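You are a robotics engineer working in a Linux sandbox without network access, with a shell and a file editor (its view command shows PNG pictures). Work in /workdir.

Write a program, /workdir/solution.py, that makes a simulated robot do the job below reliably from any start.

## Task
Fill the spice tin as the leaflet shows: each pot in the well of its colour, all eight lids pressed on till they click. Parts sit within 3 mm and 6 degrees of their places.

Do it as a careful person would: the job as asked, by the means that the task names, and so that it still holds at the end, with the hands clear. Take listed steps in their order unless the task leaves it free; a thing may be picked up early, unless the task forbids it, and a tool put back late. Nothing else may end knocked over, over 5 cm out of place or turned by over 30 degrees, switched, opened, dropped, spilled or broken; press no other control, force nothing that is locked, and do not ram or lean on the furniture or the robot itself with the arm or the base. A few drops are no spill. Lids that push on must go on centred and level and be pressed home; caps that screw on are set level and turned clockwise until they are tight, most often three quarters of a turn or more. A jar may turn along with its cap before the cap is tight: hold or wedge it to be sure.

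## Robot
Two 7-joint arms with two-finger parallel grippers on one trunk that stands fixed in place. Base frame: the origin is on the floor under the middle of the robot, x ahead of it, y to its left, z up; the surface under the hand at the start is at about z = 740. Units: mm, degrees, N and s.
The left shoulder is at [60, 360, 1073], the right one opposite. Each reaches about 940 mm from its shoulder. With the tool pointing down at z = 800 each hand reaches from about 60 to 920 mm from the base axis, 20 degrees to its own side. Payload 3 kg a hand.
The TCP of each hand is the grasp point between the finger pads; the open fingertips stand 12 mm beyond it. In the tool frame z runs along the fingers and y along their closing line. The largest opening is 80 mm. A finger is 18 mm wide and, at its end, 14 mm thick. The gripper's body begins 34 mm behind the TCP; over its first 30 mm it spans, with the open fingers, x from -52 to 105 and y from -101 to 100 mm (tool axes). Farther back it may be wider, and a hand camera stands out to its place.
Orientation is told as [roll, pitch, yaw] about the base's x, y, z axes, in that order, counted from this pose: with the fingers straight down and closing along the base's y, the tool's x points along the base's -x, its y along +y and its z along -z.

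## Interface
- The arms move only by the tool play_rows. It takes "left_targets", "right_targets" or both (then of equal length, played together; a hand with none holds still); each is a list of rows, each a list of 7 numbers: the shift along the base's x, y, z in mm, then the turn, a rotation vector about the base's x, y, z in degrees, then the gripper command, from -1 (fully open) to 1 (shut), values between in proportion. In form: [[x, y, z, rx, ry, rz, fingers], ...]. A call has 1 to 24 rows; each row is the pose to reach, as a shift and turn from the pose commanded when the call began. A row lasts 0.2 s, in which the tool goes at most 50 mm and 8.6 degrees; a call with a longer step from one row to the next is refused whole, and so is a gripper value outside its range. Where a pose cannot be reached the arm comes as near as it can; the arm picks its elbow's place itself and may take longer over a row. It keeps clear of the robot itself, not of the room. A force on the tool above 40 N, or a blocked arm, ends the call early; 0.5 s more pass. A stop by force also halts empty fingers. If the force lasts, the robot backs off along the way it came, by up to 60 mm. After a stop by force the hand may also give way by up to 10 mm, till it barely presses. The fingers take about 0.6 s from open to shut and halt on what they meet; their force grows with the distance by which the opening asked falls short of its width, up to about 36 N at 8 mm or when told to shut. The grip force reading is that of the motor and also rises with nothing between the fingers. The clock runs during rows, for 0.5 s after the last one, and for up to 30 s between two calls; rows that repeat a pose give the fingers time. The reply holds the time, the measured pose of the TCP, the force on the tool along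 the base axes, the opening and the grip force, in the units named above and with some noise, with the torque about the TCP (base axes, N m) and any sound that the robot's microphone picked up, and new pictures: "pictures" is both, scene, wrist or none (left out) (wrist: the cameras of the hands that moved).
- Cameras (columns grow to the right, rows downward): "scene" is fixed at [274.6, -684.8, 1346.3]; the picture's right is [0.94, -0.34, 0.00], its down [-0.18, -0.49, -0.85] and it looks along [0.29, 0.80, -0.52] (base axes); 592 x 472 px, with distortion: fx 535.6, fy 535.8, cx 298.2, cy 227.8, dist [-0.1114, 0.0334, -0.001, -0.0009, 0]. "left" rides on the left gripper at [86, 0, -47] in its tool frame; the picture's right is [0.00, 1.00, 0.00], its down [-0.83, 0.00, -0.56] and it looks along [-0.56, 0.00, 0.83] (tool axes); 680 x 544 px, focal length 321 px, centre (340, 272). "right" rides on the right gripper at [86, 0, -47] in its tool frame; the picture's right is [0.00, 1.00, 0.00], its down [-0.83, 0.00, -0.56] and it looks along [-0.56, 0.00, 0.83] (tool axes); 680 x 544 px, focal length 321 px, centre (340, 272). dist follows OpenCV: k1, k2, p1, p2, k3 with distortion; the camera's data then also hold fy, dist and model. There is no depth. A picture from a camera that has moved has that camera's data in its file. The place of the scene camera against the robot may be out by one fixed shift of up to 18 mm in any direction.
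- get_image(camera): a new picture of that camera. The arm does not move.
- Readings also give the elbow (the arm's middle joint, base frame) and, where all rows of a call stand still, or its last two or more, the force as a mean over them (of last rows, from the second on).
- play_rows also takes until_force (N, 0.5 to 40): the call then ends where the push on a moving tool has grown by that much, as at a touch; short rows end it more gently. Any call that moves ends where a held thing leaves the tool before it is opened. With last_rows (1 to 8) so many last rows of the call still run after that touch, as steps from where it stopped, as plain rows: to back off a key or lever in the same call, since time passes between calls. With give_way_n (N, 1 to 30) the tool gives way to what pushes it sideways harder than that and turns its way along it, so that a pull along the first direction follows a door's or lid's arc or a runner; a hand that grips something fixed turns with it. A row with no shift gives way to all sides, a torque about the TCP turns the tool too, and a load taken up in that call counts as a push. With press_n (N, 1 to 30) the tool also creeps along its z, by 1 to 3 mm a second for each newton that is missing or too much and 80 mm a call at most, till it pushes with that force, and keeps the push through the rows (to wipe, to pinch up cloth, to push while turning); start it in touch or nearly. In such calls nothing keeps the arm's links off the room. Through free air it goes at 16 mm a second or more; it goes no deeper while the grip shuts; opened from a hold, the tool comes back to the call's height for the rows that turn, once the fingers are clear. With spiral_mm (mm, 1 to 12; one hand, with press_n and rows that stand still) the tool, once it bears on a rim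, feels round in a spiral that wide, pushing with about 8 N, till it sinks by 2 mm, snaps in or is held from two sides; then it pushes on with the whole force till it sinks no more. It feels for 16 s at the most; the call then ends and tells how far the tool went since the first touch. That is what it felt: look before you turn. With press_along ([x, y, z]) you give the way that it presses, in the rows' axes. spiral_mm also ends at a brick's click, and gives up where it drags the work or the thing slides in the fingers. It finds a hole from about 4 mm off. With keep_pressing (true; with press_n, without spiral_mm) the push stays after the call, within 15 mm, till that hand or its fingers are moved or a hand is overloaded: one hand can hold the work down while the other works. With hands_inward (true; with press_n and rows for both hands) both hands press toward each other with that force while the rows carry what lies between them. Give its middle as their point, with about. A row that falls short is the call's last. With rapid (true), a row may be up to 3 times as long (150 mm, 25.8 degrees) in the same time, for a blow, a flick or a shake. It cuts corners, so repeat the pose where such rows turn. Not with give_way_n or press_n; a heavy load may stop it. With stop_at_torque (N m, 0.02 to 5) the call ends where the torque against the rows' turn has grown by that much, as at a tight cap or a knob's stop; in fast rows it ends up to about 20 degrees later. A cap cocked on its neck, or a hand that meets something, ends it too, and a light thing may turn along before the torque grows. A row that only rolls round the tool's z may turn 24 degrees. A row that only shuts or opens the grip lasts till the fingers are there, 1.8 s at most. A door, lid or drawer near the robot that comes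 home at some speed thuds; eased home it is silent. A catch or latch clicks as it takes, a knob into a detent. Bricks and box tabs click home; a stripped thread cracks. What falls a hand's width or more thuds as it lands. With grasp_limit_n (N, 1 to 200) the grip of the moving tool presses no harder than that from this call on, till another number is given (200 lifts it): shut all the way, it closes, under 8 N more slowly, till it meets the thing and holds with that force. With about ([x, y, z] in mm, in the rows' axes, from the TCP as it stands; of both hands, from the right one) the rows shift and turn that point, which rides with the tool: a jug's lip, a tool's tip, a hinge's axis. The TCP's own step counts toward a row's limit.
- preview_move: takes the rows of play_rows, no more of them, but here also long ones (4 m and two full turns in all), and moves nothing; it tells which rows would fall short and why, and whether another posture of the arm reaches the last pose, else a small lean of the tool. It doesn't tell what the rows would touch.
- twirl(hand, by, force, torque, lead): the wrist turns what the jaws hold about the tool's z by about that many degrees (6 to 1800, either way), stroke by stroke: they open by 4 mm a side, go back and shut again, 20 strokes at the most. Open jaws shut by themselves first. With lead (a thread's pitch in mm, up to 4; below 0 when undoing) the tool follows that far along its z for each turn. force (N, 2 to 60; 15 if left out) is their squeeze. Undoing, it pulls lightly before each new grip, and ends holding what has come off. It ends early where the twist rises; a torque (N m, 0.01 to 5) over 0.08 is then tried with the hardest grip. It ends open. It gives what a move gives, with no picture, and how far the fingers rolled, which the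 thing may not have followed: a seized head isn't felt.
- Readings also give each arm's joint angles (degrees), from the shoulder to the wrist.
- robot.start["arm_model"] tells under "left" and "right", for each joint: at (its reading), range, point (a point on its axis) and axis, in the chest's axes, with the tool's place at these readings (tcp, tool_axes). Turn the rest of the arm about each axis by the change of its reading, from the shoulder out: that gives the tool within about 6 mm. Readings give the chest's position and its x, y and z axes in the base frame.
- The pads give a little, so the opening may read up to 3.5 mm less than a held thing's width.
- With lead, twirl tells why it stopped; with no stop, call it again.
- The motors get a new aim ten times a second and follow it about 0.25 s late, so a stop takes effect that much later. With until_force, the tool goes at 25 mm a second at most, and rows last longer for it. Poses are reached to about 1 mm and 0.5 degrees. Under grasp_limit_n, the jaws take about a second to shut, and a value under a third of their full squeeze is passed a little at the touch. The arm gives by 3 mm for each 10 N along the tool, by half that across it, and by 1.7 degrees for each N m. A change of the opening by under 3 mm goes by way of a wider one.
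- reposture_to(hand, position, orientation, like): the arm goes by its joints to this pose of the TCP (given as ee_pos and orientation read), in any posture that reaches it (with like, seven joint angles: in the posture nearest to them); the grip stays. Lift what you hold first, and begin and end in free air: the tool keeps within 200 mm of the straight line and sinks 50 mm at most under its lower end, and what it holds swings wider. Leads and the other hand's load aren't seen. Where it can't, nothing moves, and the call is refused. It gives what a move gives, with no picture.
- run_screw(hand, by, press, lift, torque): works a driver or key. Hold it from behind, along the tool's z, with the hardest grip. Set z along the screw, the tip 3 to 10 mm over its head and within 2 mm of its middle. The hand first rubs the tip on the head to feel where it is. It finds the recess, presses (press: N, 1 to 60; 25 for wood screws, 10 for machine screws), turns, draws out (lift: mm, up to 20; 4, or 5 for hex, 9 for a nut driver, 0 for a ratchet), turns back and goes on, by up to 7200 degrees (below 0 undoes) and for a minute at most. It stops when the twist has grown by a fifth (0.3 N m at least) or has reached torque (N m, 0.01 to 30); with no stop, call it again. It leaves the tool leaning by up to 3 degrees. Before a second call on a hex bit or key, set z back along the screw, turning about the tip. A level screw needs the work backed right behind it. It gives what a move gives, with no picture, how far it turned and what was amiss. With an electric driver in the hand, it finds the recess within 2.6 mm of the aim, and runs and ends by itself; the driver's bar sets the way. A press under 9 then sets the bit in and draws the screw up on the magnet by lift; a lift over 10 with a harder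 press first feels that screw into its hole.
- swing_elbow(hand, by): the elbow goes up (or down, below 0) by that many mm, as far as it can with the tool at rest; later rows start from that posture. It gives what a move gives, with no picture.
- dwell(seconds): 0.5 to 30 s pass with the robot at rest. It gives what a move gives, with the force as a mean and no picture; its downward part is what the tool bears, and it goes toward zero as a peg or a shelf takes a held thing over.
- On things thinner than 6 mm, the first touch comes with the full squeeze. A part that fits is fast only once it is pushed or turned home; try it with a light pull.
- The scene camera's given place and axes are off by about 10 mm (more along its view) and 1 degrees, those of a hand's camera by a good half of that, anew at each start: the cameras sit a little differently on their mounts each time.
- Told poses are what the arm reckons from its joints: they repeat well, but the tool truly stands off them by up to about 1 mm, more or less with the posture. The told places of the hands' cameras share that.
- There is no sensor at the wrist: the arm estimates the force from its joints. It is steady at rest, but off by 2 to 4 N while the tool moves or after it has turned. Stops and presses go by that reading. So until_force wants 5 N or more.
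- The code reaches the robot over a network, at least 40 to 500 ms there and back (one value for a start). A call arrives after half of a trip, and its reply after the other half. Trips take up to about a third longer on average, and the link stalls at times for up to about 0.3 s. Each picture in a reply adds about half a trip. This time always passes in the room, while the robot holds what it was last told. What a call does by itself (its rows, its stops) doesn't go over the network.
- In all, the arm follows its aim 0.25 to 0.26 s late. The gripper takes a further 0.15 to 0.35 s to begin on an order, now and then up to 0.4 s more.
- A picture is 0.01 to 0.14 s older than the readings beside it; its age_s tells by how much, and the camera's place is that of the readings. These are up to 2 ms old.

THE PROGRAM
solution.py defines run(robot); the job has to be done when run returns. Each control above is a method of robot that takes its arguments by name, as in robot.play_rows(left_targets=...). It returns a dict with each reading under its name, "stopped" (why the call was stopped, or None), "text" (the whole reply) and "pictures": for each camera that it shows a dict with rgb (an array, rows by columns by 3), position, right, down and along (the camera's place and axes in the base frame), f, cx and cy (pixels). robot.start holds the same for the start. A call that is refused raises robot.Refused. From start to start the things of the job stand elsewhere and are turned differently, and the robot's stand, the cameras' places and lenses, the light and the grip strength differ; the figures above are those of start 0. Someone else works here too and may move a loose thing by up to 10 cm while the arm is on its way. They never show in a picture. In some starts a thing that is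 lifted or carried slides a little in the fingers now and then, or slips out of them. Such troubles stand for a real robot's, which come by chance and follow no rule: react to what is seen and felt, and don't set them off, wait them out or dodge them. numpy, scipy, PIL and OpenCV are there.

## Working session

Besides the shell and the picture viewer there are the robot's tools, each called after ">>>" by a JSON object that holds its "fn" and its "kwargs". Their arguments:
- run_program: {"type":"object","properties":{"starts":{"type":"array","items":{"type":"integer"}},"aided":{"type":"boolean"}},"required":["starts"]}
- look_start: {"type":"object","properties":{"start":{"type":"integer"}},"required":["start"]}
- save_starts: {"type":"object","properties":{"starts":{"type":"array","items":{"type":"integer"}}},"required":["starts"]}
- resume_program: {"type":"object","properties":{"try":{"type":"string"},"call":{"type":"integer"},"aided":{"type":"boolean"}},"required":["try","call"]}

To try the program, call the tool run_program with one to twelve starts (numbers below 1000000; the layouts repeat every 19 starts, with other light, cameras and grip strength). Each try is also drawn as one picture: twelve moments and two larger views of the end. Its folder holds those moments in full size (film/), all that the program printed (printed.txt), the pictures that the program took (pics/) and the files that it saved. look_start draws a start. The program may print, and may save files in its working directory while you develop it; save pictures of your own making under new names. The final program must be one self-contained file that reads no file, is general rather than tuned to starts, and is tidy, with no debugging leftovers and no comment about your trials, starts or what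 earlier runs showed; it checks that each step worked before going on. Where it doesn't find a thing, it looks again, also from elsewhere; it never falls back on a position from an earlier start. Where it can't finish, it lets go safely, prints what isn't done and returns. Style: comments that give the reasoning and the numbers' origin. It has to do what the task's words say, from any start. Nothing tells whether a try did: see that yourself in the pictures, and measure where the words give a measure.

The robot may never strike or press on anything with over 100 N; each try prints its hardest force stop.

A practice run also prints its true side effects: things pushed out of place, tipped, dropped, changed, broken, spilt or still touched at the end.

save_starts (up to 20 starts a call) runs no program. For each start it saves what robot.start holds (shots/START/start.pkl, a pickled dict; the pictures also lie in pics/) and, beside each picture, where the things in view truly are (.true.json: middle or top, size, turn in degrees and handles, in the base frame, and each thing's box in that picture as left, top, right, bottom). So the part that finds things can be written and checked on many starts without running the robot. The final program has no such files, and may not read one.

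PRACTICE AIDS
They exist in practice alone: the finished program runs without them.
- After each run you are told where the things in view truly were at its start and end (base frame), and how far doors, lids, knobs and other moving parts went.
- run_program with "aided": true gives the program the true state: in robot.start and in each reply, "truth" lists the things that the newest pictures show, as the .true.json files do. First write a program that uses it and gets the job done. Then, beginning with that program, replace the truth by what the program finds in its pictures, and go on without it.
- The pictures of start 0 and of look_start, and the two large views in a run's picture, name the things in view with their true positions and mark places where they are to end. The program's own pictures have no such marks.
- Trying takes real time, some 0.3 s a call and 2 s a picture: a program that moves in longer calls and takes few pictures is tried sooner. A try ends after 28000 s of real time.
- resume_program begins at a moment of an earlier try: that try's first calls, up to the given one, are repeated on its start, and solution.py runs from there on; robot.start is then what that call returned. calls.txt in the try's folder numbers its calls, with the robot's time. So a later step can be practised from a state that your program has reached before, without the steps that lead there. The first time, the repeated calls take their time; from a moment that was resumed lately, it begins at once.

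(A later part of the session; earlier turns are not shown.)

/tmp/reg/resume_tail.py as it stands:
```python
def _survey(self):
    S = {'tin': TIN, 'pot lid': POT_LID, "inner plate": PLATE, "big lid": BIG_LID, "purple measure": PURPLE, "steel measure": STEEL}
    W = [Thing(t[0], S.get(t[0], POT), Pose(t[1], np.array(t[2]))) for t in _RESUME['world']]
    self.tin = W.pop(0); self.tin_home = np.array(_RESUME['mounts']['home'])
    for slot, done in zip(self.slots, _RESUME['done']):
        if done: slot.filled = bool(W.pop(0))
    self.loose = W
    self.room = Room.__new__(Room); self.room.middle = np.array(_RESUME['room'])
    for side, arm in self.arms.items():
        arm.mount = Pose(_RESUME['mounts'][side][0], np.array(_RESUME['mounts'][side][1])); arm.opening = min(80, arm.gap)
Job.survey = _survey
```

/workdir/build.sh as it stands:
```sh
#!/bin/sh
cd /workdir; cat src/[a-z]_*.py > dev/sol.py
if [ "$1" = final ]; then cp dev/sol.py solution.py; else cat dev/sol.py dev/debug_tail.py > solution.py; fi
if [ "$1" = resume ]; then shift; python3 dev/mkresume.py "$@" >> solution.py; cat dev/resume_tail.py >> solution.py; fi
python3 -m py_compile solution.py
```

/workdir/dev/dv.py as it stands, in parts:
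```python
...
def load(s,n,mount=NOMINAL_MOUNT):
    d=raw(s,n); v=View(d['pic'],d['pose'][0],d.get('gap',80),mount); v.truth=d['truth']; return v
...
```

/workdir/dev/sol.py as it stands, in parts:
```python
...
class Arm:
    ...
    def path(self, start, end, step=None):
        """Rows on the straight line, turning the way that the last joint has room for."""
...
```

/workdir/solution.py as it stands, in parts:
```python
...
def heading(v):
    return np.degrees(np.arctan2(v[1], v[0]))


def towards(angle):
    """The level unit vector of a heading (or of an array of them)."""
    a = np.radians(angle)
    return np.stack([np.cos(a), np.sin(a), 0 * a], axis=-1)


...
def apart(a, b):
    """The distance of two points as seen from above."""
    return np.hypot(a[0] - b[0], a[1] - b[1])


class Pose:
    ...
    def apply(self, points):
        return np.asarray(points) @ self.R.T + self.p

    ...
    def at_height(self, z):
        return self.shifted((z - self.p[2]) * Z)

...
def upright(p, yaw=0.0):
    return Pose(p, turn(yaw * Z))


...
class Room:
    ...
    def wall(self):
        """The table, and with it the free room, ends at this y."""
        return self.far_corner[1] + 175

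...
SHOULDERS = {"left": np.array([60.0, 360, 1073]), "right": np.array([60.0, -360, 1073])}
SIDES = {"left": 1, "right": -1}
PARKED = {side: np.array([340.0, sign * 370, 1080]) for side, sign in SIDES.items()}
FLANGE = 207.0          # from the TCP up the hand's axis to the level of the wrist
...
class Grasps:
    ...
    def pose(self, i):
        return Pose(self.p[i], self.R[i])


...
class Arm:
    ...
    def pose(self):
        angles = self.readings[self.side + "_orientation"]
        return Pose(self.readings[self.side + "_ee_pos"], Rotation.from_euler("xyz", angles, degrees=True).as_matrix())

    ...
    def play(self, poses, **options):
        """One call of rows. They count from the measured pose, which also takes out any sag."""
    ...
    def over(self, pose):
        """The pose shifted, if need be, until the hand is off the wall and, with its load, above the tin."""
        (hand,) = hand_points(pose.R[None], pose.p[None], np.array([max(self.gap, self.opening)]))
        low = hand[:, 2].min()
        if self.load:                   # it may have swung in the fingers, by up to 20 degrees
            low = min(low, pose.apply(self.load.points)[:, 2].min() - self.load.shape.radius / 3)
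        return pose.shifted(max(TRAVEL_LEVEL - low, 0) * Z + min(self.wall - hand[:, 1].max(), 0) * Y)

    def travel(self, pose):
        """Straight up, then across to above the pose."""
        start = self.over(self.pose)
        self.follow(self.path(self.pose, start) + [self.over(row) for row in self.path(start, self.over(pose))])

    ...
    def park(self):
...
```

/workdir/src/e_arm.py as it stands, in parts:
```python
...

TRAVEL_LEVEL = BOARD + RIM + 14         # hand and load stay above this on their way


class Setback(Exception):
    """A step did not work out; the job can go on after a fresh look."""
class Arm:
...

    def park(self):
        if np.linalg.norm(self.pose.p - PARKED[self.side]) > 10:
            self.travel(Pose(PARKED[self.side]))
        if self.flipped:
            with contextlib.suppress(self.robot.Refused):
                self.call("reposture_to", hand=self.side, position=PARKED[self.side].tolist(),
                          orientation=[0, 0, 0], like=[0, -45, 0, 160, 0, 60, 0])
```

```bash
cd /workdir; sed 's/time_s:.*//' runs/043_start236/printed.txt | cut -c1-260 | head -90
```

```text
cycle 0
play_r 13 [696. -12. 942.] -66 E [ 332.  284. 1238.] side 72 [  6.  47.  36.  75. -28.  66. -22.]  
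swing_ 0 [697. -12. 943.] -65 E [ 332.  284. 1238.] side 72 [  6.  47.  36.  75. -28.  66. -22.]  
play_r 13 [697. -12. 943.] 5 E [ 331.  284. 1239.] side 71 [  6.  47.  36.  75. -28.  66.  49.]  
swing_ 0 [697. -12. 943.] 5 E [ 331.  284. 1239.] side 71 [  6.  47.  36.  75. -28.  66.  49.]  
every row is in reach
play_r 2 [652.  36. 960.] 5 E [ 294.  323. 1298.] side 80 [ -4.  34.  39.  95. -24.  59.  48.]  
play_r 2 [608.  83. 977.] 4 E [ 243.  343. 1343.] side 67 [-12.  22.  42. 110. -18.  54.  42.]  
play_r 2 [563. 130. 995.] 3 E [ 177.  340. 1377.] side 31 [-20.   8.  46. 123.  -8.  52.  33.]  
play_r 2 [ 519.  180. 1012.] 2 E [  99.  314. 1394.] side -29 [-23.  -7.  44. 134.   7.  51.  19.]  
play_r 2 [ 473.  227. 1029.] 2 E [  30.  290. 1391.] side -76 [-23. -21.  40. 143.  16.  55.   7.]  
play_r 2 [ 430.  274. 1045.] 1 E [ -31.  282. 1377.] side -97 [-20. -33.  32. 150.  19.  60.  -1.]  
play_r 2 [ 384.  324. 1063.] 0 E [ -86.  273. 1352.] side -102 [-20. -44.  24. 156.  18.  66. -10.]  
play_r 2 [ 340.  369. 1080.] 0 E [-127.  264. 1323.] side -91 [-21. -54.  17. 160.  14.  73. -15.]  
swing_ 0 [ 340.  370. 1080.] 0 E [-131.  290. 1328.] side -65 [-15. -53.  12. 160.   9.  72. -11.]  
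cycle 1
play_r 12 [585. 108. 987.] -45 E [ 202.  326. 1365.] side 31 [ -3.  13.  30. 117.  -8.  52. -14.]  
play_r 6 [697. -12. 942.] -65 E [ 332.  284. 1238.] side 71 [  6.  47.  35.  75. -28.  66. -22.]  
swing_ 0 [697. -12. 943.] -65 E [ 331.  284. 1238.] side 71 [  6.  47.  35.  75. -28.  66. -22.]  
play_r 12 [697. -13. 942.] 5 E [ 332.  284. 1237.] side 72 [  6.  48.  36.  75. -28.  66.  49.]  
swing_ 0 [697. -13. 942.] 5 E [ 332.  284. 1237.] side 72 [  6.  48.  36.  75. -28.  66.  49.]  
play_r 2 [654.  35. 959.] 4 E [ 296.  323. 1296.] side 81 [ -4.  35.  39.  94. -25.  60.  47.]  
play_r 2 [607.  83. 976.] 4 E [ 244.  343. 1342.] side 68 [-12.  22.  43. 110. -19.  54.  43.]  
play_r 2 [563. 130. 993.] 3 E [ 178.  341. 1377.] side 32 [-21.   8.  46. 123.  -8.  51.  33.]  
play_r 2 [ 519.  179. 1012.] 2 E [ 100.  314. 1394.] side -28 [-24.  -7.  45. 134.   7.  51.  19.]  
play_r 2 [ 474.  226. 1028.] 2 E [  29.  289. 1390.] side -77 [-23. -21.  40. 143.  16.  55.   7.]  
play_r 2 [ 430.  275. 1046.] 1 E [ -31.  281. 1377.] side -97 [-20. -33.  31. 150.  19.  60.  -2.]  
play_r 2 [ 384.  321. 1062.] 1 E [ -86.  275. 1352.] side -102 [-19. -44.  24. 156.  18.  66.  -8.]  
play_r 2 [ 340.  370. 1080.] 0 E [-126.  263. 1323.] side -90 [-21. -54.  16. 160.  14.  73. -15.]  
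swing_ 0 [ 340.  371. 1081.] 0 E [-131.  290. 1329.] side -63 [-16. -53.  12. 160.  10.  72. -11.]  
cycle 2
play_r 12 [585. 107. 986.] -45 E [ 204.  326. 1364.] side 32 [ -3.  13.  30. 117.  -8.  53. -14.]  
play_r 6 [697. -11. 942.] -65 E [ 329.  281. 1241.] side 67 [  7.  46.  33.  76. -26.  65. -22.]  
swing_ 0 [697. -11. 942.] -65 E [ 329.  281. 1241.] side 67 [  7.  46.  33.  76. -26.  65. -22.]  
play_r 12 [697. -12. 944.] 5 E [ 331.  284. 1239.] side 71 [  6.  47.  36.  75. -28.  66.  48.]  
swing_ 0 [697. -12. 943.] 4 E [ 331.  284. 1239.] side 71 [  6.  47.  36.  75. -28.  66.  48.]  
play_r 2 [652.  35. 961.] 4 E [ 294.  322. 1297.] side 79 [ -3.  34.  39.  95. -24.  60.  47.]  
play_r 2 [608.  84. 977.] 4 E [ 242.  342. 1343.] side 66 [-12.  22.  42. 110. -18.  54.  42.]  
play_r 2 [564. 131. 994.] 3 E [ 177.  340. 1377.] side 30 [-20.   8.  46. 123.  -8.  51.  33.]  
play_r 2 [ 519.  180. 1012.] 2 E [ 100.  315. 1394.] side -27 [-23.  -7.  44. 134.   6.  51.  19.]  
play_r 2 [ 474.  226. 1029.] 2 E [  30.  290. 1391.] side -76 [-23. -21.  40. 143.  16.  55.   7.]  
play_r 2 [ 429.  275. 1046.] 1 E [ -32.  281. 1376.] side -97 [-20. -33.  31. 150.  19.  60.  -2.]  
play_r 2 [ 385.  322. 1064.] 1 E [ -86.  275. 1352.] side -102 [-19. -44.  24. 156.  18.  66.  -8.]  
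play_r 2 [ 340.  370. 1079.] 0 E [-128.  263. 1322.] side -91 [-21. -54.  16. 161.  14.  73. -15.]  
swing_ 0 [ 340.  370. 1079.] 0 E [-131.  292. 1329.] side -62 [-15. -53.  12. 160.   9.  72. -11.]  
cycle B 0
play_r 12 [585. 107. 986.] -45 E [ 203.  326. 1364.] side 31 [ -2.  13.  29. 117.  -8.  52. -14.]  
play_r 6 [697. -12. 943.] -65 E [ 331.  285. 1239.] side 72 [  6.  47.  36.  75. -28.  66. -21.]  
swing_ 0 [697. -12. 943.] -65 E [ 331.  285. 1239.] side 72 [  6.  47.  36.  76. -28.  66. -21.]  
play_r 12 [697. -12. 943.] 4 E [ 332.  285. 1238.] side 72 [  6.  47.  36.  75. -28.  66.  48.]  
swing_ 0 [697. -12. 943.] 4 E [ 332.  285. 1238.] side 72 [  6.  47.  36.  75. -28.  66.  48.]  
play_r 12 [ 451.  251. 1037.] 1 E [  -2.  285. 1385.] side -89 [-21. -27.  35. 147.  19.  58.   2.]  
swing_ 0 [ 452.  250. 1038.] 1 E [   4.  310. 1391.] side -63 [-12. -25.  27. 147.  13.  57.   6.]  
play_r 6 [ 339.  370. 1080.] 0 E [-135.  299. 1328.] side -53 [-13. -53.  10. 161.   9.  72. -10.]  
cycle B 1
play_r 12 [585. 108. 987.] -45 E [ 200.  324. 1366.] side 28 [ -1.  12.  27. 117.  -8.  52. -14.]  
play_r 6 [697. -12. 942.] -65 E [ 333.  287. 1237.] side 75 [  5.  48.  37.  75. -29.  66. -21.]  
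swing_ 0 [696. -12. 943.] -65 E [ 333.  287. 1237.] side 75 [  5.  48.  37.  75. -29.  66. -21.]  
play_r 13 [697. -12. 943.] 5 E [ 332.  284. 1237.] side 71 [  6.  47.  36.  75. -28.  66.  48.]  
swing_ 0 [697. -12. 943.] 5 E [ 332.  284. 1237.] side 71 [  6.  47.  36.  75. -28.  66.  48.]  
play_r 12 [ 451.  250. 1036.] 1 E [  -2.  285. 1385.] side -89 [-21. -27.  36. 147.  18.  57.   2.]  
swing_ 0 [ 452.  251. 1037.] 1 E [   4.  309. 1391.] side -64 [-12. -25.  27. 147.  13.  56.   6.]  
play_r 6 [ 340.  369. 1080.] 0 E [-133.  298. 1329.] side -56 [-14. -53.  10. 161.   8.  72. -10.]  
swing_ 0 [ 340.  369. 1080.] 0 E [-133.  298. 1329.] side -56 [-14. -53.  10. 160.   8.  72. -10.]  
cycle B 2
play_r 12 [602.  90. 979.] -48 E [ 223.  320. 1353.] side 37 [  1.  17.  27. 112.  -9.  53. -15.]  
play_r 5 [698. -12. 943.] -65 E [ 333.  287. 1237.] side 74 [  5.  48.  37.  75. -29.  66. -21.]  
swing_ 0 [698. -11. 943.] -65 E [ 332.  287. 1238.] side 74 [  5.  48.  37.  76. -29.  66. -21.]  
play_r 12 [698. -12. 944.] 5 E [ 332.  284. 1237.] side 71 [  6.  48.  36.  75. -28.  66.  48.]  
swing_ 0 [698. -12. 944.] 5 E [ 332.  284. 1237.] side 71 [  6.  48.  36.  75. -28.  66.  48.]  
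play_r 12 [ 451.  250. 1036.] 1 E [  -4.  283. 1384.] side -91 [-21. -28.  36. 147.  19.  57.   2.]  
swing_ 0 [ 452.  251. 1037.] 1 E [   3.  310. 1391.] side -64 [-12. -25.  27. 147.  13.  56.   6.]  
play_r 6 [ 340.  370. 1080.] 0 E [-132.  300. 1330.] side -53 [-13. -52.  10. 160.   8.  72. -10.]  
cycle C -120
play_r 12 [531. 171. 966.] -75 E [ 145.  329. 1387.] side 3 [  4.   2.  18. 133.  -1.  45. -53.]  
play_r 12 [723. -26. 855.] -150 E [ 348.  248. 1178.] side 48 [  15.   58.   24.   65.  -23.   61. -110.]  
play_r 12 [701. -14. 930.] -78 E [ 337.  281. 1227.] side 72 [  6.  49.  35.  73. -29.  66. -34.]  
swing_ 0 [701. -14. 929.] -78 E [ 337.  280. 1227.] side 71 [  6.  50.  35.  73. -29.  66. -34.]  
play_r 3 [697. -12. 943.] -65 E [ 331.  285. 1238.] side 72 [  6.  47.  36.  75. -28.  66. -22.]  
swing_ 0 [697. -12. 943.] -65 E [ 332.  285. 1238.] side 72 [  6.  47.  36.  75. -28.  66. -22.]  
play_r 13 [697. -12. 943.] 5 E [ 333.  288. 1236.] side 76 [  5.  48.  38.  75. -30.  66.  50.]  
swing_ 0 [697. -12. 943.] 5 E [ 333.  288. 1236.] side 75 [  5.  48.  38.  75. -30.  66.  49.]  
play_r 2 [653.  35. 960.] 4 E [ 297.  326. 1295.] side 84 [ -5.  35.  41.  94. -26.  60.  48.]  
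play_r 2 [608.  83. 978.] 3 E [ 246.  347. 1341.] side 73 [-14.  23.  45. 110. -20.  55.  43.]  
play_r 2 [563. 132. 995.] 3 E [ 179.  346. 1377.] side 36 [-26.   9.  51. 123.  -9.  51.  34.]  
play_r 2 [ 518.  179. 1011.] 2 E [  97.  308. 1393.] side -35 [-29.  -8.  50. 134.   8.  51.  18.]  
play_r 2 [ 474.  226. 1029.] 2 E [  30.  285. 1389.] side -81 [-25. -22.  42. 142.  17.  56.   6.]  
play_r 2 [ 430.  275. 1045.] 1 E [ -32.  271. 1373.] side -107 [-23. -34.  34. 150.  21.  60.  -3.]  
play_r 2 [ 384.  323. 1063.] 0 E [ -85.  265. 1350.] side -110 [-21. -45.  26. 156.  20.  67. -10.]  
play_r 2 [ 340.  370. 1080.] 0 E [-123.  253. 1321.] side -101 [-23. -54.  19. 160.  15.  74. -17.]  
```

```bash
cd /workdir; python3 - <<'E'
import glob,json,os,numpy as np
calls=[l.split() for l in open('runs/042_start236/calls.txt')]
calls=[c for c in calls if c[0].isdigit()]
gi=[c for c in calls if c[3]=='get_image']
pics=[p for p in sorted(glob.glob('runs/042_start236/pics/*.json')) if not os.path.basename(p).startswith('000')]
print(len(gi),len(pics))
m={c[0]:p for c,p in zip(gi,pics)}
prev=0
for c in calls:
    n=int(c[0]); t=float(c[1])
    if 185<=n<=262:
        s=''
        if c[0] in m:
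            j=json.load(open(m[c[0]])); r,d,a=map(np.array,(j['right'],j['down'],j['along']))
            x=-0.83*d-0.56*a; z=-0.56*d+0.83*a
            tcp=np.array(j['position'])-86*x+47*z
            s=f"{os.path.basename(m[c[0]])} tcp {np.round(tcp)} z {np.round(z,2)} yaw {np.degrees(np.arctan2(-x[1],-x[0])):.0f}"
        print(n,round(t-prev,1),c[3][:5],s)
    prev=t
E
```

```text
178 178
185 3.0 play_ 
186 3.2 play_ 
187 0.0 get_i 219_left.json tcp [693.  27. 890.] z [-0.03  0.06 -1.  ] yaw -61
188 3.9 play_ 
189 0.1 get_i 221_left.json tcp [693.  27. 826.] z [-0.04  0.08 -1.  ] yaw -61
190 1.3 play_ 
191 3.4 play_ 
192 1.3 play_ 
193 1.5 play_ 
194 1.4 play_ 
195 0.0 get_i 227_left.json tcp [692.  26. 878.] z [-0.03  0.07 -1.  ] yaw -61
196 3.0 play_ 
197 2.0 play_ 
198 0.0 get_i 231_left.json tcp [711. 145. 881.] z [-0.05  0.06 -1.  ] yaw -52
199 3.1 play_ 
200 0.0 get_i 233_left.json tcp [711. 145. 823.] z [-0.05  0.07 -1.  ] yaw -52
201 2.9 play_ 
202 1.8 play_ 
203 3.1 play_ 
204 2.3 play_ 
205 0.1 get_i 238_left.json tcp [690. -83. 890.] z [-0.04 -0.07 -1.  ] yaw 55
206 1.6 play_ 
207 0.1 get_i 240_left.json tcp [690. -82. 895.] z [-0.04 -0.07 -1.  ] yaw 55
208 3.6 play_ 
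209 0.0 get_i 243_left.json tcp [690. -83. 830.] z [-0.05 -0.07 -1.  ] yaw 55
210 1.4 play_ 
211 3.3 play_ 
212 1.3 play_ 
213 1.4 play_ 
214 1.3 play_ 
215 0.1 get_i 249_left.json tcp [689. -82. 881.] z [-0.05 -0.07 -1.  ] yaw 54
216 4.6 play_ 
217 2.5 play_ 
218 0.9 play_ 
219 1.0 play_ 
220 2.9 play_ 
221 1.4 play_ 
222 0.0 get_i 257_left.json tcp [697. -13. 944.] z [ 0.01 -0.   -1.  ] yaw -65
223 3.2 play_ 
224 0.1 get_i 259_left.json tcp [697. -13. 944.] z [ 0.01 -0.01 -1.  ] yaw 5
225 4.4 play_ 
226 1.0 swing 
227 2.3 play_ 
228 0.9 play_ 
229 1.0 play_ 
230 2.9 play_ 
231 1.3 play_ 
232 0.1 get_i 267_left.json tcp [697. -13. 943.] z [-0.   -0.01 -1.  ] yaw -65
233 3.2 play_ 
234 1.0 swing 
235 0.1 get_i 271_left.json tcp [698. -13. 943.] z [ 0.01 -0.   -1.  ] yaw 5
236 4.5 play_ 
237 1.2 swing 
238 1.8 play_ 
239 1.0 swing 
240 1.3 play_ 
241 3.2 play_ 
242 0.3 get_i 278_right.json tcp [ 599. -191.  879.] z [ 0.01  0.   -1.  ] yaw 16
243 3.0 play_ 
244 0.0 get_i 280_right.json tcp [ 600. -190.  822.] z [ 0.01  0.   -1.  ] yaw 16
245 2.9 play_ 
246 1.9 play_ 
247 3.0 play_ 
248 2.9 play_ 
249 1.0 swing 
250 1.7 play_ 
251 1.0 swing 
252 0.1 get_i 289_right.json tcp [657. -27. 888.] z [ 0.  0. -1.] yaw 179
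253 3.6 play_ 
254 0.0 get_i 291_right.json tcp [657. -27. 823.] z [-0. -0. -1.] yaw 179
255 1.5 play_ 
256 3.4 play_ 
257 1.3 play_ 
258 1.3 play_ 
259 1.4 play_ 
260 0.0 get_i 297_right.json tcp [657. -27. 874.] z [-0. -0. -1.] yaw 179
261 1.7 play_ 
262 2.9 play_ 
```

```bash
cd /workdir; grep -n "travel(" src/*.py; sed -n '/def get_bearings/,/def views_of_tin/p' src/f_job.py | head -120; sed -n '/def wind_up/,/^def run/p' src/f_job.py; ./build.sh final; cat > dev/elbow_head.py <<'E'


def logged(robot):
    readings = dict(robot.start)
    arm = Arm(robot, "left", readings)
    arm.wall = 580
    Arm(robot, "right", readings).park()
    oc = arm.call
    def call(control, **a):
        try:
            oc(control, **a)
        except robot.Refused as r:
            print("REFUSED", r)
            raise
        finally:
            e = np.array(readings["left_elbow"]); sh = SHOULDERS["left"]
            side = towards(heading(arm.pose.apply(FLANGE * Z) - sh) + 90)
            print(round(readings["time_s"], 1), control[:6], len(a.get("left_targets", [])), np.round(arm.pose.p), round(arm.pose.yaw), "E", np.round(e), "side", round((e - sh) @ side), np.round(readings["left_joint angles"]), readings["stopped"] or "")
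    arm.call = call
    return arm, readings
E
cat dev/elbow_head.py >> solution.py; cat >> solution.py <<'E'


def run(robot):
    arm, readings = logged(robot)
    tin = np.array([723., -27, 753])
    out = heading(tin - SHOULDERS["left"])
    def small(pose, n):
        rows = [arm.over(r) for r in arm.path(arm.pose, pose)]
        for i in range(0, len(rows), n):
            arm.play(rows[i:i + n])
            if readings["stopped"] or readings["left_elbow"][1] > 490:
                break
    def repo():
        with contextlib.suppress(robot.Refused):
            arm.call("reposture_to", hand="left", position=PARKED["left"].tolist(), orientation=[0, 0, 0], like=[0, -50, 0, 160, 0, 70, 0])
    try:
        for k in range(5):
            print("cycle", k)
            arm.travel(upright(np.array([711., 145, 850]), -52))
            arm.travel(upright(np.array([690., -83, 880]), 55))
            if k >= 2:
                arm.call("swing_elbow", hand="left", by=-4 * k)
            if k == 0:
                small(Pose(PARKED["left"]), 2)
            else:
                small(Pose(np.array([480., 280, 1040])), 24)
            repo()
    except Setback as s:
        print(s)
E
```

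```text
src/e_arm.py:101:    def travel(self, pose):
src/e_arm.py:130:            self.travel(Pose(PARKED[self.side]))
src/f_job.py:71:                    arm.travel(Pose((x + spread, sign * (y - spread), z), turn(pitch * Y)))
src/f_job.py:121:            self.use(side).travel(pose)
src/f_job.py:193:                self.use(side).travel(Pose(p[i], R[i]))
src/f_job.py:263:            arm.travel(upright(self.tin.pose.p - back * towards(out) + 190 * Z, out + yaw))
src/f_job.py:386:        arm.travel(hand.shifted(90 * way_out))
src/f_job.py:426:        self.arm.travel(hand)
src/f_job.py:436:                arm.travel(place @ spin @ arm.load.pose.inverse())
src/f_job.py:463:        arm.travel(upright(arm.pose.p, arm.pose.yaw))
src/f_job.py:512:        arm.travel(aim(60))
src/f_job.py:574:        arm.travel((self.tin.pose @ hold).shifted(70 * Z))
    def get_bearings(self):
        """Calibrate both cameras and find tin and board, from high above the table's near edge."""
        views = []
        for spread in (0, 60):
            for side, sign in SIDES.items():
                arm, own = self.use(side), []
                arm.set_opening(80)
                for x, y, z, pitch in ((500, 300, 1120, 10), (560, 240, 1080, 22), (560, 100, 1100, 5)):
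                    arm.travel(Pose((x + spread, sign * (y - spread), z), turn(pitch * Y)))
                    own.append(arm.look())
                self.calibrate(arm, own)
                views += own
            for tin in search([TIN], views):
                self.tin = Thing("tin", TIN, turned_by_colour(tin, nearest_views(views, tin.middle)).pose)
                self.room = Room(views, tin)
                self.arms["left"].wall = self.room.wall
                return views
        raise Setback("the tin is not to be seen")

    def calibrate(self, arm, views):
        mount, value = find_mount(views)
        if value < LIKELY:
            raise Setback(f"the {arm.side} camera does not show its fingers")
        arm.mount = mount
        for view in views:
            view.set_mount(mount)

    def scan(self, points, times, views=()):
        """Take pictures until each point is in so many of them, counting the given ones."""
        def sees(view):
            sight = view.camera.p - points
            return view.shows(points, [self.tin]) & (np.linalg.norm(sight, axis=1) < np.minimum(430, 1.5 * sight[:, 2]))

        lacking = np.full(len(points), times) - sum(sees(view) for view in views)
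        offset = 25 * towards(137 * next(self.scans))           # no two scans look from the same places
        poses = [Pose(offset + (x, y, 990), turn(yaw * Z) @ turn(pitch * Y))
                 for x in range(480, 841, 60) for y in self.room.middle[1] + np.arange(-420, 421, 70)
                 for yaw, pitch in ((0, 20), (0, 0), (0, -15), (-75, 0), (75, 0))]
        R, p = np.array([pose.R for pose in poses]), np.array([pose.p for pose in poses])
        options = []
        for side, cost in costs(R, p, np.full(len(p), 80), [self.tin], self.room).items():
            arm = self.arms[side]
            arm.set_opening(80)
            trial = arm.look()
            for i in np.flatnonzero(cost < 2):
                trial.camera = poses[i] @ arm.mount
                options.append((side, poses[i], sees(trial)))
        chosen = []
        while options:
            gains = [lacking.clip(0) @ seen / (1 + abs(pose.yaw) / 300) for _, pose, seen in options]
            side, pose, seen = options[np.argmax(gains)]
            if lacking.clip(0) @ seen < 0.015 * len(points):
                break
            chosen.append((side, pose))
            lacking -= seen
            options = [option for option in options if apart(option[1].p, pose.p) > 1]
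        fresh = []
        for side, pose in sorted(chosen, key=lambda entry: (entry[0], entry[1].p[1])):
            self.use(side).travel(pose)
            fresh.append(self.arms[side].look())
        return [*views, *fresh]

    def table_points(self, beside=170):
        """Points over the board and this far to its front and sides; the table ends some 180 from it."""
        (x, y), (half_x, half_y) = self.room.middle, self.room.SIZE / 2
        return grid(np.arange(x + half_x, x - half_x - beside - 10, -30),
                    np.arange(y - half_y - beside, y + half_y + beside + 10, 30), [BOARD + 15])

    def missing(self):
        """The empty slots for which no part is known."""
        spare, slots = [thing.name for thing in self.loose], []
        for slot in self.slots:
            if not slot.filled:
                if slot.name in spare:
                    spare.remove(slot.name)
                else:
                    slots.append(slot)
        return slots

    def standing(self, views, laid_out=False, **options):
        """The missing parts that the views show about upright: large ones first, as they bear small circles.

        Parts that are laid out stand on table or board beside the tin, whose empty wells look like pots.
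        """
        def plausible(thing):
            if laid_out and (self.in_tin(thing) or not has_room(thing, [])):
                return False
            return thing.middle[0] < self.room.leaflet

        for large in (True, False):
            shapes = [slot.shape for slot in self.missing() if slot.shape.large == large]
            yield from search(shapes, views, self.others(), plausible, **options)

    def blinkered(self, views):
        return [view.without(self.others(), self.room.edge_pieces()) for view in views]

    def suspects(self, views, area):
        """What may be a missing part: standing on the table, on other things, or lying any way."""
        yield from self.standing(views)
        yield from self.standing(views, levels=BOARD + np.array([18, 42, 66, 90]))
        shapes = list(dict.fromkeys(slot.shape for slot in self.missing()))
        if not shapes:
            return
        views, guesses = self.blinkered(views), []
        spots = (area[:, None] * (1, 1, 0) + grid((-10, 0, 10), (-10, 0, 10), [TABLE])).reshape(-1, 3)
        plain = [view.without([], [thing.points for thing in self.loose if thing.shape.radius < 30]) for view in views]
        odd = unexplained(plain, spots[apart(spots.T, self.tin.pose.p) > TIN.radius + 10], 8)
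        floors = {self.tin.pose.p[2] + WELL_FLOOR, *(thing.points[:, 2].max().round() - 10 for thing in self.seated())}
        inside = [np.r_[self.tin.pose.apply(0.8 * at)[:2], z] for at in WELLS.values() for z in sorted(floors)[-2:]]
        for shape in shapes:
            for spot in (spots.mean(0), *odd[:2]) if shape.large else (*odd, *inside):
                if apart(area.T, spot).min() < 40:
                    others = nearby(self.others(), spot, shape)
                    near = nearest_views(views, spot + 20 * Z, () if shape.large else others)
                    guess = (propped if shape.large else tumbled)(shape, spot, near, others)
                    if shape.large or guess.points[:, 0].max() < self.room.leaflet:
                        guesses.append((support(guess, near, others), guess))
        guesses.sort(key=lambda entry: -entry[0])
        yield from (guess for value, guess in guesses[:8] if value > FAINT)

    def wind_up(self):
        """End with both hands empty and clear, whatever went before."""
        with contextlib.suppress(Setback):
            self.free_hand()
        with contextlib.suppress(Setback):
            if self.arm.load:
                self.arm.feel_to(self.arm.pose.at_height(TABLE), force=6)
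                self.arm.let_go()
        for arm in self.arms.values():
            with contextlib.suppress(Setback):
                arm.park()


def run(robot):
```

>>> {"fn": "run_program", "kwargs": {"starts": [236], "aided": true}}

```text
start 236: the program ran to its end; ended at 83 s after 41 calls; force stops 0; side effects: none; picture: runs/044_start236/film.png
truly, at the start (base frame, mm): round spice tin middle [722.0, -27.0, 790.0], turned -1.0 degrees; salt pot middle [482.0, 219.0, 759.0], turned 80.0 degrees; chilli pot middle [468.0, -223.0, 759.0], turned -129.0 degrees; turmeric pot middle [604.0, 167.0, 771.0], turned 2.0 degrees; mustard pot middle [572.0, 465.0, 759.0], turned -92.0 degrees; curry leaf pot middle [599.0, -190.0, 771.0], turned -61.0 degrees; dal pot middle [709.0, 147.0, 771.0], turned -98.0 degrees; cumin pot middle [587.0, -505.0, 759.0], turned -12.0 degrees; small steel measure middle [799.0, 194.0, 757.0], turned -48.0 degrees; purple measure middle [758.0, -179.0, 759.0], turned -168.0 degrees; notched inner plate middle [744.0, 408.0, 762.0], turned 150.0 degrees; pot lid middle [478.0, 311.0, 752.0], turned 168.0 degrees; pot lid middle [475.0, -30.0, 752.0], turned -2.0 degrees; pot lid middle [559.0, 48.0, 764.0], turned -172.0 degrees; pot lid middle [562.0, -35.0, 764.0], turned 121.0 degrees; pot lid middle [481.0, -129.0, 752.0], turned 146.0 degrees
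truly, at the end (base frame, mm): round spice tin middle [722.0, -27.0, 790.0], turned -1.0 degrees; salt pot middle [482.0, 219.0, 759.0], turned 80.0 degrees; chilli pot middle [468.0, -223.0, 759.0], turned -129.0 degrees; turmeric pot middle [604.0, 167.0, 771.0], turned 2.0 degrees; mustard pot middle [572.0, 465.0, 759.0], turned -92.0 degrees; curry leaf pot middle [599.0, -190.0, 771.0], turned -61.0 degrees; dal pot middle [709.0, 147.0, 771.0], turned -98.0 degrees; cumin pot middle [587.0, -505.0, 759.0], turned -12.0 degrees; small steel measure middle [799.0, 194.0, 757.0], turned -48.0 degrees; purple measure middle [758.0, -179.0, 759.0], turned -168.0 degrees; notched inner plate middle [744.0, 408.0, 762.0], turned 150.0 degrees; pot lid middle [478.0, 311.0, 752.0], turned 168.0 degrees; pot lid middle [475.0, -30.0, 752.0], turned -2.0 degrees; pot lid middle [559.0, 48.0, 764.0], turned -172.0 degrees; pot lid middle [562.0, -35.0, 764.0], turned 121.0 degrees; pot lid middle [481.0, -129.0, 752.0], turned 146.0 degrees
. 56. 50.] 
31.6 play_r 6 [690. -84. 880.] 55 E [ 297.  170. 1192.] side -18 [ 41.  54. -10.  64.   9.  63.  86.] 
34.8 play_r 13 [ 479.  280. 1039.] 0 E [  42.  394. 1397.] side 30 [ 27. -20. -16. 144.  -6.  55.  16.] 
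36.4 repost 0 [ 340.  370. 1080.] 0 E [-138.  359. 1333.] side 6 [ -1. -52.  -1. 161.  -1.  71.  -1.] 
cycle 2
39.4 play_r 12 [631. 193. 902.] -41 E [ 245.  316. 1339.] side 10 [ 11.  21.   5. 117.  -3.  42. -23.] 
40.7 play_r 4 [711. 145. 854.] -52 E [ 315.  294. 1266.] side 17 [ 12.  39.   7.  95.  -6.  46. -30.] 
43.7 play_r 12 [697. -11. 872.] 22 E [ 303.  206. 1228.] side -11 [34. 47. -5. 78.  4. 56. 50.] 
45.4 play_r 6 [690. -84. 880.] 55 E [ 298.  170. 1192.] side -18 [ 41.  54. -10.  64.   9.  62.  86.] 
46.5 swing_ 0 [690. -83. 880.] 55 E [ 287.  154. 1187.] side -38 [ 48.  56. -20.  64.  19.  64.  82.] 
49.6 play_r 13 [ 480.  280. 1039.] 0 E [  50.  424. 1393.] side 61 [ 42. -22. -30. 144. -13.  56.  21.] 
51.6 repost 0 [ 340.  369. 1080.] 0 E [-139.  358. 1332.] side 4 [ -1. -52.  -1. 161.  -1.  71.  -1.] 
cycle 3
54.5 play_r 12 [631. 193. 902.] -41 E [ 245.  316. 1338.] side 9 [ 11.  21.   5. 117.  -3.  43. -23.] 
55.9 play_r 4 [711. 146. 854.] -52 E [ 315.  294. 1267.] side 17 [ 12.  39.   7.  95.  -6.  46. -30.] 
58.8 play_r 12 [697. -12. 872.] 22 E [ 302.  205. 1229.] side -11 [34. 47. -5. 78.  4. 55. 50.] 
60.6 play_r 6 [689. -83. 880.] 55 E [ 297.  170. 1194.] side -19 [ 41.  54. -10.  65.   9.  62.  86.] 
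61.8 swing_ 0 [689. -85. 881.] 55 E [ 279.  145. 1183.] side -49 [ 52.  57. -27.  64.  25.  64.  79.] 
64.9 play_r 13 [ 480.  282. 1039.] 0 E [  56.  445. 1388.] side 83 [ 50. -24. -38. 143. -18.  57.  24.] 
67.1 repost 0 [ 340.  370. 1080.] 0 E [-139.  358. 1332.] side 6 [ -1. -52.  -1. 161.  -1.  71.  -2.] 
cycle 4
70.1 play_r 12 [632. 192. 902.] -41 E [ 245.  316. 1339.] side 10 [ 11.  21.   6. 117.  -3.  42. -22.] 
71.4 play_r 4 [711. 146. 854.] -52 E [ 315.  295. 1267.] side 18 [ 12.  39.   7.  95.  -6.  46. -30.] 
74.4 play_r 12 [696. -11. 872.] 22 E [ 301.  207. 1231.] side -11 [34. 46. -5. 78.  4. 55. 50.] 
76.1 play_r 6 [690. -84. 880.] 55 E [ 298.  171. 1191.] side -18 [ 41.  54. -10.  64.   9.  63.  86.] 
77.4 swing_ 0 [690. -84. 880.] 55 E [ 278.  141. 1179.] side -54 [ 53.  58. -30.  63.  28.  66.  78.] 
80.5 play_r 13 [ 480.  280. 1039.] 0 E [  60.  456. 1385.] side 94 [ 55. -25. -42. 143. -20.  58.  26.] 
82.8 repost 0 [ 340.  370. 1080.] 0 E [-138.  358. 1333.] side 5 [ -1. -52.  -1. 161.  -1.  71.  -1.]
```

```bash
cd /workdir; cut -c1-200 runs/044_start236/printed.txt | head -70
```

```text
cycle 0
5.9 play_r 13 [711. 145. 853.] -52 E [ 318.  302. 1265.] side 26 [ 10.  40.  10.  95.  -9.  47. -28.] 
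8.9 play_r 12 [696. -11. 872.] 22 E [ 305.  212. 1231.] side -4 [32. 46. -2. 78.  1. 55. 51.] 
10.6 play_r 6 [690. -84. 881.] 55 E [ 300.  175. 1194.] side -13 [40. 54. -7. 64.  6. 62. 88.] 
11.7 play_r 2 [649. -29. 904.] 49 E [ 268.  205. 1271.] side -14 [39. 38. -7. 88.  5. 54. 79.] 
13.4 play_r 2 [608.  22. 928.] 42 E [ 233.  239. 1322.] side -12 [ 37.  26.  -6. 105.   4.  49.  71.] 
14.3 play_r 2 [566.  77. 951.] 35 E [ 191.  278. 1361.] side -8 [ 35.  14.  -6. 120.   2.  46.  63.] 
15.4 play_r 2 [525. 130. 975.] 29 E [ 145.  316. 1385.] side -1 [ 34.   2.  -7. 131.  -0.  47.  56.] 
16.5 play_r 2 [485. 183. 998.] 23 E [  90.  356. 1398.] side 8 [ 32. -10.  -9. 141.  -2.  48.  47.] 
17.6 play_r 2 [ 443.  237. 1021.] 16 E [  29.  395. 1396.] side 24 [ 29. -22. -11. 149.  -5.  52.  38.] 
18.7 play_r 2 [ 401.  290. 1045.] 10 E [ -37.  433. 1376.] side 52 [ 27. -36. -15. 156. -10.  59.  30.] 
19.8 play_r 2 [ 361.  343. 1069.] 3 E [-101.  455. 1341.] side 85 [ 23. -49. -18. 159. -14.  69.  19.] 
21.3 play_r 1 [ 340.  371. 1080.] 0 E [-131.  465. 1317.] side 112 [ 21. -55. -20. 160. -17.  74.  14.] 
22.7 repost 0 [ 340.  370. 1080.] 0 E [-138.  359. 1333.] side 6 [ -1. -52.  -1. 161.  -1.  71.  -1.] 
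cycle 1
25.6 play_r 12 [631. 192. 903.] -41 E [ 244.  315. 1339.] side 9 [ 12.  21.   5. 117.  -3.  42. -23.] 
26.9 play_r 4 [710. 146. 853.] -52 E [ 315.  294. 1266.] side 17 [ 12.  39.   7.  95.  -6.  47. -30.] 
29.9 play_r 12 [697. -11. 872.] 22 E [ 302.  206. 1229.] side -11 [34. 47. -5. 78.  4. 56. 50.] 
31.6 play_r 6 [690. -84. 880.] 55 E [ 297.  170. 1192.] side -18 [ 41.  54. -10.  64.   9.  63.  86.] 
34.8 play_r 13 [ 479.  280. 1039.] 0 E [  42.  394. 1397.] side 30 [ 27. -20. -16. 144.  -6.  55.  16.] 
36.4 repost 0 [ 340.  370. 1080.] 0 E [-138.  359. 1333.] side 6 [ -1. -52.  -1. 161.  -1.  71.  -1.] 
cycle 2
39.4 play_r 12 [631. 193. 902.] -41 E [ 245.  316. 1339.] side 10 [ 11.  21.   5. 117.  -3.  42. -23.] 
40.7 play_r 4 [711. 145. 854.] -52 E [ 315.  294. 1266.] side 17 [ 12.  39.   7.  95.  -6.  46. -30.] 
43.7 play_r 12 [697. -11. 872.] 22 E [ 303.  206. 1228.] side -11 [34. 47. -5. 78.  4. 56. 50.] 
45.4 play_r 6 [690. -84. 880.] 55 E [ 298.  170. 1192.] side -18 [ 41.  54. -10.  64.   9.  62.  86.] 
46.5 swing_ 0 [690. -83. 880.] 55 E [ 287.  154. 1187.] side -38 [ 48.  56. -20.  64.  19.  64.  82.] 
49.6 play_r 13 [ 480.  280. 1039.] 0 E [  50.  424. 1393.] side 61 [ 42. -22. -30. 144. -13.  56.  21.] 
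51.6 repost 0 [ 340.  369. 1080.] 0 E [-139.  358. 1332.] side 4 [ -1. -52.  -1. 161.  -1.  71.  -1.] 
cycle 3
54.5 play_r 12 [631. 193. 902.] -41 E [ 245.  316. 1338.] side 9 [ 11.  21.   5. 117.  -3.  43. -23.] 
55.9 play_r 4 [711. 146. 854.] -52 E [ 315.  294. 1267.] side 17 [ 12.  39.   7.  95.  -6.  46. -30.] 
58.8 play_r 12 [697. -12. 872.] 22 E [ 302.  205. 1229.] side -11 [34. 47. -5. 78.  4. 55. 50.] 
60.6 play_r 6 [689. -83. 880.] 55 E [ 297.  170. 1194.] side -19 [ 41.  54. -10.  65.   9.  62.  86.] 
61.8 swing_ 0 [689. -85. 881.] 55 E [ 279.  145. 1183.] side -49 [ 52.  57. -27.  64.  25.  64.  79.] 
64.9 play_r 13 [ 480.  282. 1039.] 0 E [  56.  445. 1388.] side 83 [ 50. -24. -38. 143. -18.  57.  24.] 
67.1 repost 0 [ 340.  370. 1080.] 0 E [-139.  358. 1332.] side 6 [ -1. -52.  -1. 161.  -1.  71.  -2.] 
cycle 4
70.1 play_r 12 [632. 192. 902.] -41 E [ 245.  316. 1339.] side 10 [ 11.  21.   6. 117.  -3.  42. -22.] 
71.4 play_r 4 [711. 146. 854.] -52 E [ 315.  295. 1267.] side 18 [ 12.  39.   7.  95.  -6.  46. -30.] 
74.4 play_r 12 [696. -11. 872.] 22 E [ 301.  207. 1231.] side -11 [34. 46. -5. 78.  4. 55. 50.] 
76.1 play_r 6 [690. -84. 880.] 55 E [ 298.  171. 1191.] side -18 [ 41.  54. -10.  64.   9.  63.  86.] 
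77.4 swing_ 0 [690. -84. 880.] 55 E [ 278.  141. 1179.] side -54 [ 53.  58. -30.  63.  28.  66.  78.] 
80.5 play_r 13 [ 480.  280. 1039.] 0 E [  60.  456. 1385.] side 94 [ 55. -25. -42. 143. -20.  58.  26.] 
82.8 repost 0 [ 340.  370. 1080.] 0 E [-138.  358. 1333.] side 5 [ -1. -52.  -1. 161.  -1.  71.  -1.] 
```

```bash
cd /workdir; python3 - <<'E'
import sys
sys.path.insert(0,'dev'); from ed import *
s=open('src/e_arm.py').read()
i=s.index("    def park(self):")
s=s[:i]+'''    def park(self):
        """Fold the arm by its joints: in rows the first joint lags, which swings the elbow out toward the wall."""
        parked = PARKED[self.side]
        if self.flipped:                # turning the forearm back swings the hand wide, so start further in
            self.travel(Pose(parked + (180, -120 * SIDES[self.side], 0)))
        elif np.linalg.norm(self.pose.p - parked) > 10:
            way = np.linspace(self.pose.at_height(parked[2]).p, parked, 50)
            self.travel(Pose(way[apart(way.T, SHOULDERS[self.side]) < ELBOW_ON_TOP][0]))
        else:
            return
        try:
            self.call("reposture_to", hand=self.side, position=parked.tolist(), orientation=[0, 0, 0], like=FOLDED)
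        except self.robot.Refused:
            self.travel(Pose(parked))
        if np.linalg.norm(self.pose.p - parked) > 10:
            raise Setback(f"the {self.side} arm did not get out of the way")
'''
s=s.replace('''stay above this on their way
''','''stay above this on their way
ELBOW_ON_TOP = 520.0                    # with the hand this far from the shoulder, the upper arm stands upright
FOLDED = [0, -52, 0, 160, 0, 71, 0]     # the joint angles of a parked arm
''')
open('src/e_arm.py','w').write(s)
E
./build.sh final; cp solution.py dev/final_v6.py; cat dev/elbow_head.py >> solution.py; cat >> solution.py <<'E'


def run(robot):
    arm, readings = logged(robot)
    print(np.round(readings["left_joint angles"]), readings["left_elbow"], np.round(readings["right_joint angles"]))
    tin = np.array([723., -27, 753])
    out = heading(tin - SHOULDERS["left"])
    try:
        for k in range(2):
            print("cycle", k)
            arm.park()
            for yaw in (-35, 35):
                arm.travel(upright(tin - 30 * towards(out) + 190 * Z, out + yaw))
        arm.park()
    except Setback as s:
        print(s)
E
```

```text
(no output)
```

>>> {"fn": "resume_program", "kwargs": {"try": "042_start236", "call": 215, "aided": true}}

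```text
start 236: the program ran to its end; ended at 402 s after 12 calls; force stops 0; side effects: none; picture: runs/045_start236/film.png
truly, at the start (base frame, mm): round spice tin middle [722.0, -27.0, 790.0], turned -1.0 degrees; salt pot middle [482.0, 219.0, 759.0], turned 80.0 degrees; chilli pot middle [468.0, -223.0, 759.0], turned -129.0 degrees; turmeric pot middle [604.0, 167.0, 771.0], turned 2.0 degrees; mustard pot middle [572.0, 465.0, 759.0], turned -92.0 degrees; curry leaf pot middle [599.0, -190.0, 771.0], turned -61.0 degrees; dal pot middle [709.0, 147.0, 771.0], turned -98.0 degrees; cumin pot middle [587.0, -505.0, 759.0], turned -12.0 degrees; small steel measure middle [799.0, 194.0, 757.0], turned -48.0 degrees; purple measure middle [758.0, -179.0, 759.0], turned -168.0 degrees; notched inner plate middle [744.0, 408.0, 762.0], turned 150.0 degrees; pot lid middle [478.0, 311.0, 752.0], turned 168.0 degrees; pot lid middle [475.0, -30.0, 752.0], turned -2.0 degrees; pot lid middle [559.0, 48.0, 764.0], turned -172.0 degrees; pot lid middle [562.0, -35.0, 764.0], turned 121.0 degrees; pot lid middle [481.0, -129.0, 752.0], turned 146.0 degrees
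truly, at the end (base frame, mm): round spice tin middle [722.0, -27.0, 790.0], turned -1.0 degrees; salt pot middle [723.0, -27.0, 775.0], turned 71.0 degrees; chilli pot middle [787.0, -28.0, 775.0], turned -146.0 degrees; turmeric pot middle [755.0, 28.0, 775.0], turned 21.0 degrees; mustard pot middle [691.0, 28.0, 775.0], turned -154.0 degrees; curry leaf pot middle [599.0, -190.0, 771.0], turned -61.0 degrees; dal pot middle [689.0, -82.0, 775.0], turned 9.0 degrees; cumin pot middle [753.0, -83.0, 775.0], turned 119.0 degrees; small steel measure middle [799.0, 194.0, 757.0], turned -48.0 degrees; purple measure middle [758.0, -179.0, 759.0], turned -168.0 degrees; notched inner plate middle [744.0, 408.0, 762.0], turned 150.0 degrees; pot lid middle [478.0, 311.0, 752.0], turned 168.0 degrees; pot lid middle [475.0, -30.0, 752.0], turned -2.0 degrees; pot lid middle [559.0, 48.0, 764.0], turned -172.0 degrees; pot lid middle [562.0, -35.0, 764.0], turned 121.0 degrees; pot lid middle [481.0, -129.0, 752.0], turned 146.0 degrees
[ 43.  55. -15.  64.  19.  64.  80.] [296.1, 167.1, 1191.0] [ -2. -52.   0. 160.   0.  72.  -2.]
cycle 0
373.3 play_r 12 [ 526.  130. 1080.] 0 E [ 111.  343. 1395.] side 7 [ 42.  -5. -16. 123.  -2.  62.  28.] 
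375.4 repost 0 [ 339.  370. 1080.] 0 E [-139.  359. 1332.] side 6 [ -1. -52.  -1. 161.  -1.  71.  -1.] 
378.3 play_r 12 [586. 107. 986.] -45 E [ 194.  307. 1366.] side 10 [ 15.  12.  11. 117.  -3.  52. -17.] 
380.1 play_r 6 [697. -12. 942.] -65 E [ 307.  246. 1253.] side 26 [ 21.  42.  13.  76. -10.  63. -30.] 
383.2 play_r 13 [698. -12. 944.] 4 E [ 296.  226. 1255.] side 3 [29. 42.  1. 76. -1. 62. 35.] 
cycle 1
385.8 play_r 10 [ 537.  160. 1079.] 0 E [ 108.  340. 1395.] side 0 [ 23.  -6.  -0. 124.   0.  62.  23.] 
387.9 repost 0 [ 340.  370. 1081.] 0 E [-138.  359. 1333.] side 6 [ -1. -52.  -1. 161.  -1.  71.  -1.] 
391.6 play_r 12 [586. 108. 986.] -45 E [ 193.  307. 1367.] side 9 [ 16.  12.  10. 117.  -2.  51. -18.] 
393.4 play_r 6 [697. -11. 943.] -66 E [ 307.  245. 1254.] side 25 [ 21.  42.  13.  76. -10.  63. -31.] 
397.3 play_r 13 [697. -13. 942.] 5 E [ 295.  225. 1255.] side 2 [30. 42.  1. 76. -1. 62. 35.] 
400.1 play_r 10 [ 537.  160. 1080.] 0 E [ 109.  340. 1395.] side 1 [ 24.  -5.  -1. 123.  -0.  62.  23.] 
402.2 repost 0 [ 340.  370. 1080.] 0 E [-138.  359. 1333.] side 6 [ -1. -52.  -1. 161.  -1.  71.  -1.]
```

```bash
cd /workdir; cut -c1-200 runs/045_*/printed.txt | head -70
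```

```text
[ 43.  55. -15.  64.  19.  64.  80.] [296.1, 167.1, 1191.0] [ -2. -52.   0. 160.   0.  72.  -2.]
cycle 0
373.3 play_r 12 [ 526.  130. 1080.] 0 E [ 111.  343. 1395.] side 7 [ 42.  -5. -16. 123.  -2.  62.  28.] 
375.4 repost 0 [ 339.  370. 1080.] 0 E [-139.  359. 1332.] side 6 [ -1. -52.  -1. 161.  -1.  71.  -1.] 
378.3 play_r 12 [586. 107. 986.] -45 E [ 194.  307. 1366.] side 10 [ 15.  12.  11. 117.  -3.  52. -17.] 
380.1 play_r 6 [697. -12. 942.] -65 E [ 307.  246. 1253.] side 26 [ 21.  42.  13.  76. -10.  63. -30.] 
383.2 play_r 13 [698. -12. 944.] 4 E [ 296.  226. 1255.] side 3 [29. 42.  1. 76. -1. 62. 35.] 
cycle 1
385.8 play_r 10 [ 537.  160. 1079.] 0 E [ 108.  340. 1395.] side 0 [ 23.  -6.  -0. 124.   0.  62.  23.] 
387.9 repost 0 [ 340.  370. 1081.] 0 E [-138.  359. 1333.] side 6 [ -1. -52.  -1. 161.  -1.  71.  -1.] 
391.6 play_r 12 [586. 108. 986.] -45 E [ 193.  307. 1367.] side 9 [ 16.  12.  10. 117.  -2.  51. -18.] 
393.4 play_r 6 [697. -11. 943.] -66 E [ 307.  245. 1254.] side 25 [ 21.  42.  13.  76. -10.  63. -31.] 
397.3 play_r 13 [697. -13. 942.] 5 E [ 295.  225. 1255.] side 2 [30. 42.  1. 76. -1. 62. 35.] 
400.1 play_r 10 [ 537.  160. 1080.] 0 E [ 109.  340. 1395.] side 1 [ 24.  -5.  -1. 123.  -0.  62.  23.] 
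402.2 repost 0 [ 340.  370. 1080.] 0 E [-138.  359. 1333.] side 6 [ -1. -52.  -1. 161.  -1.  71.  -1.] 
```

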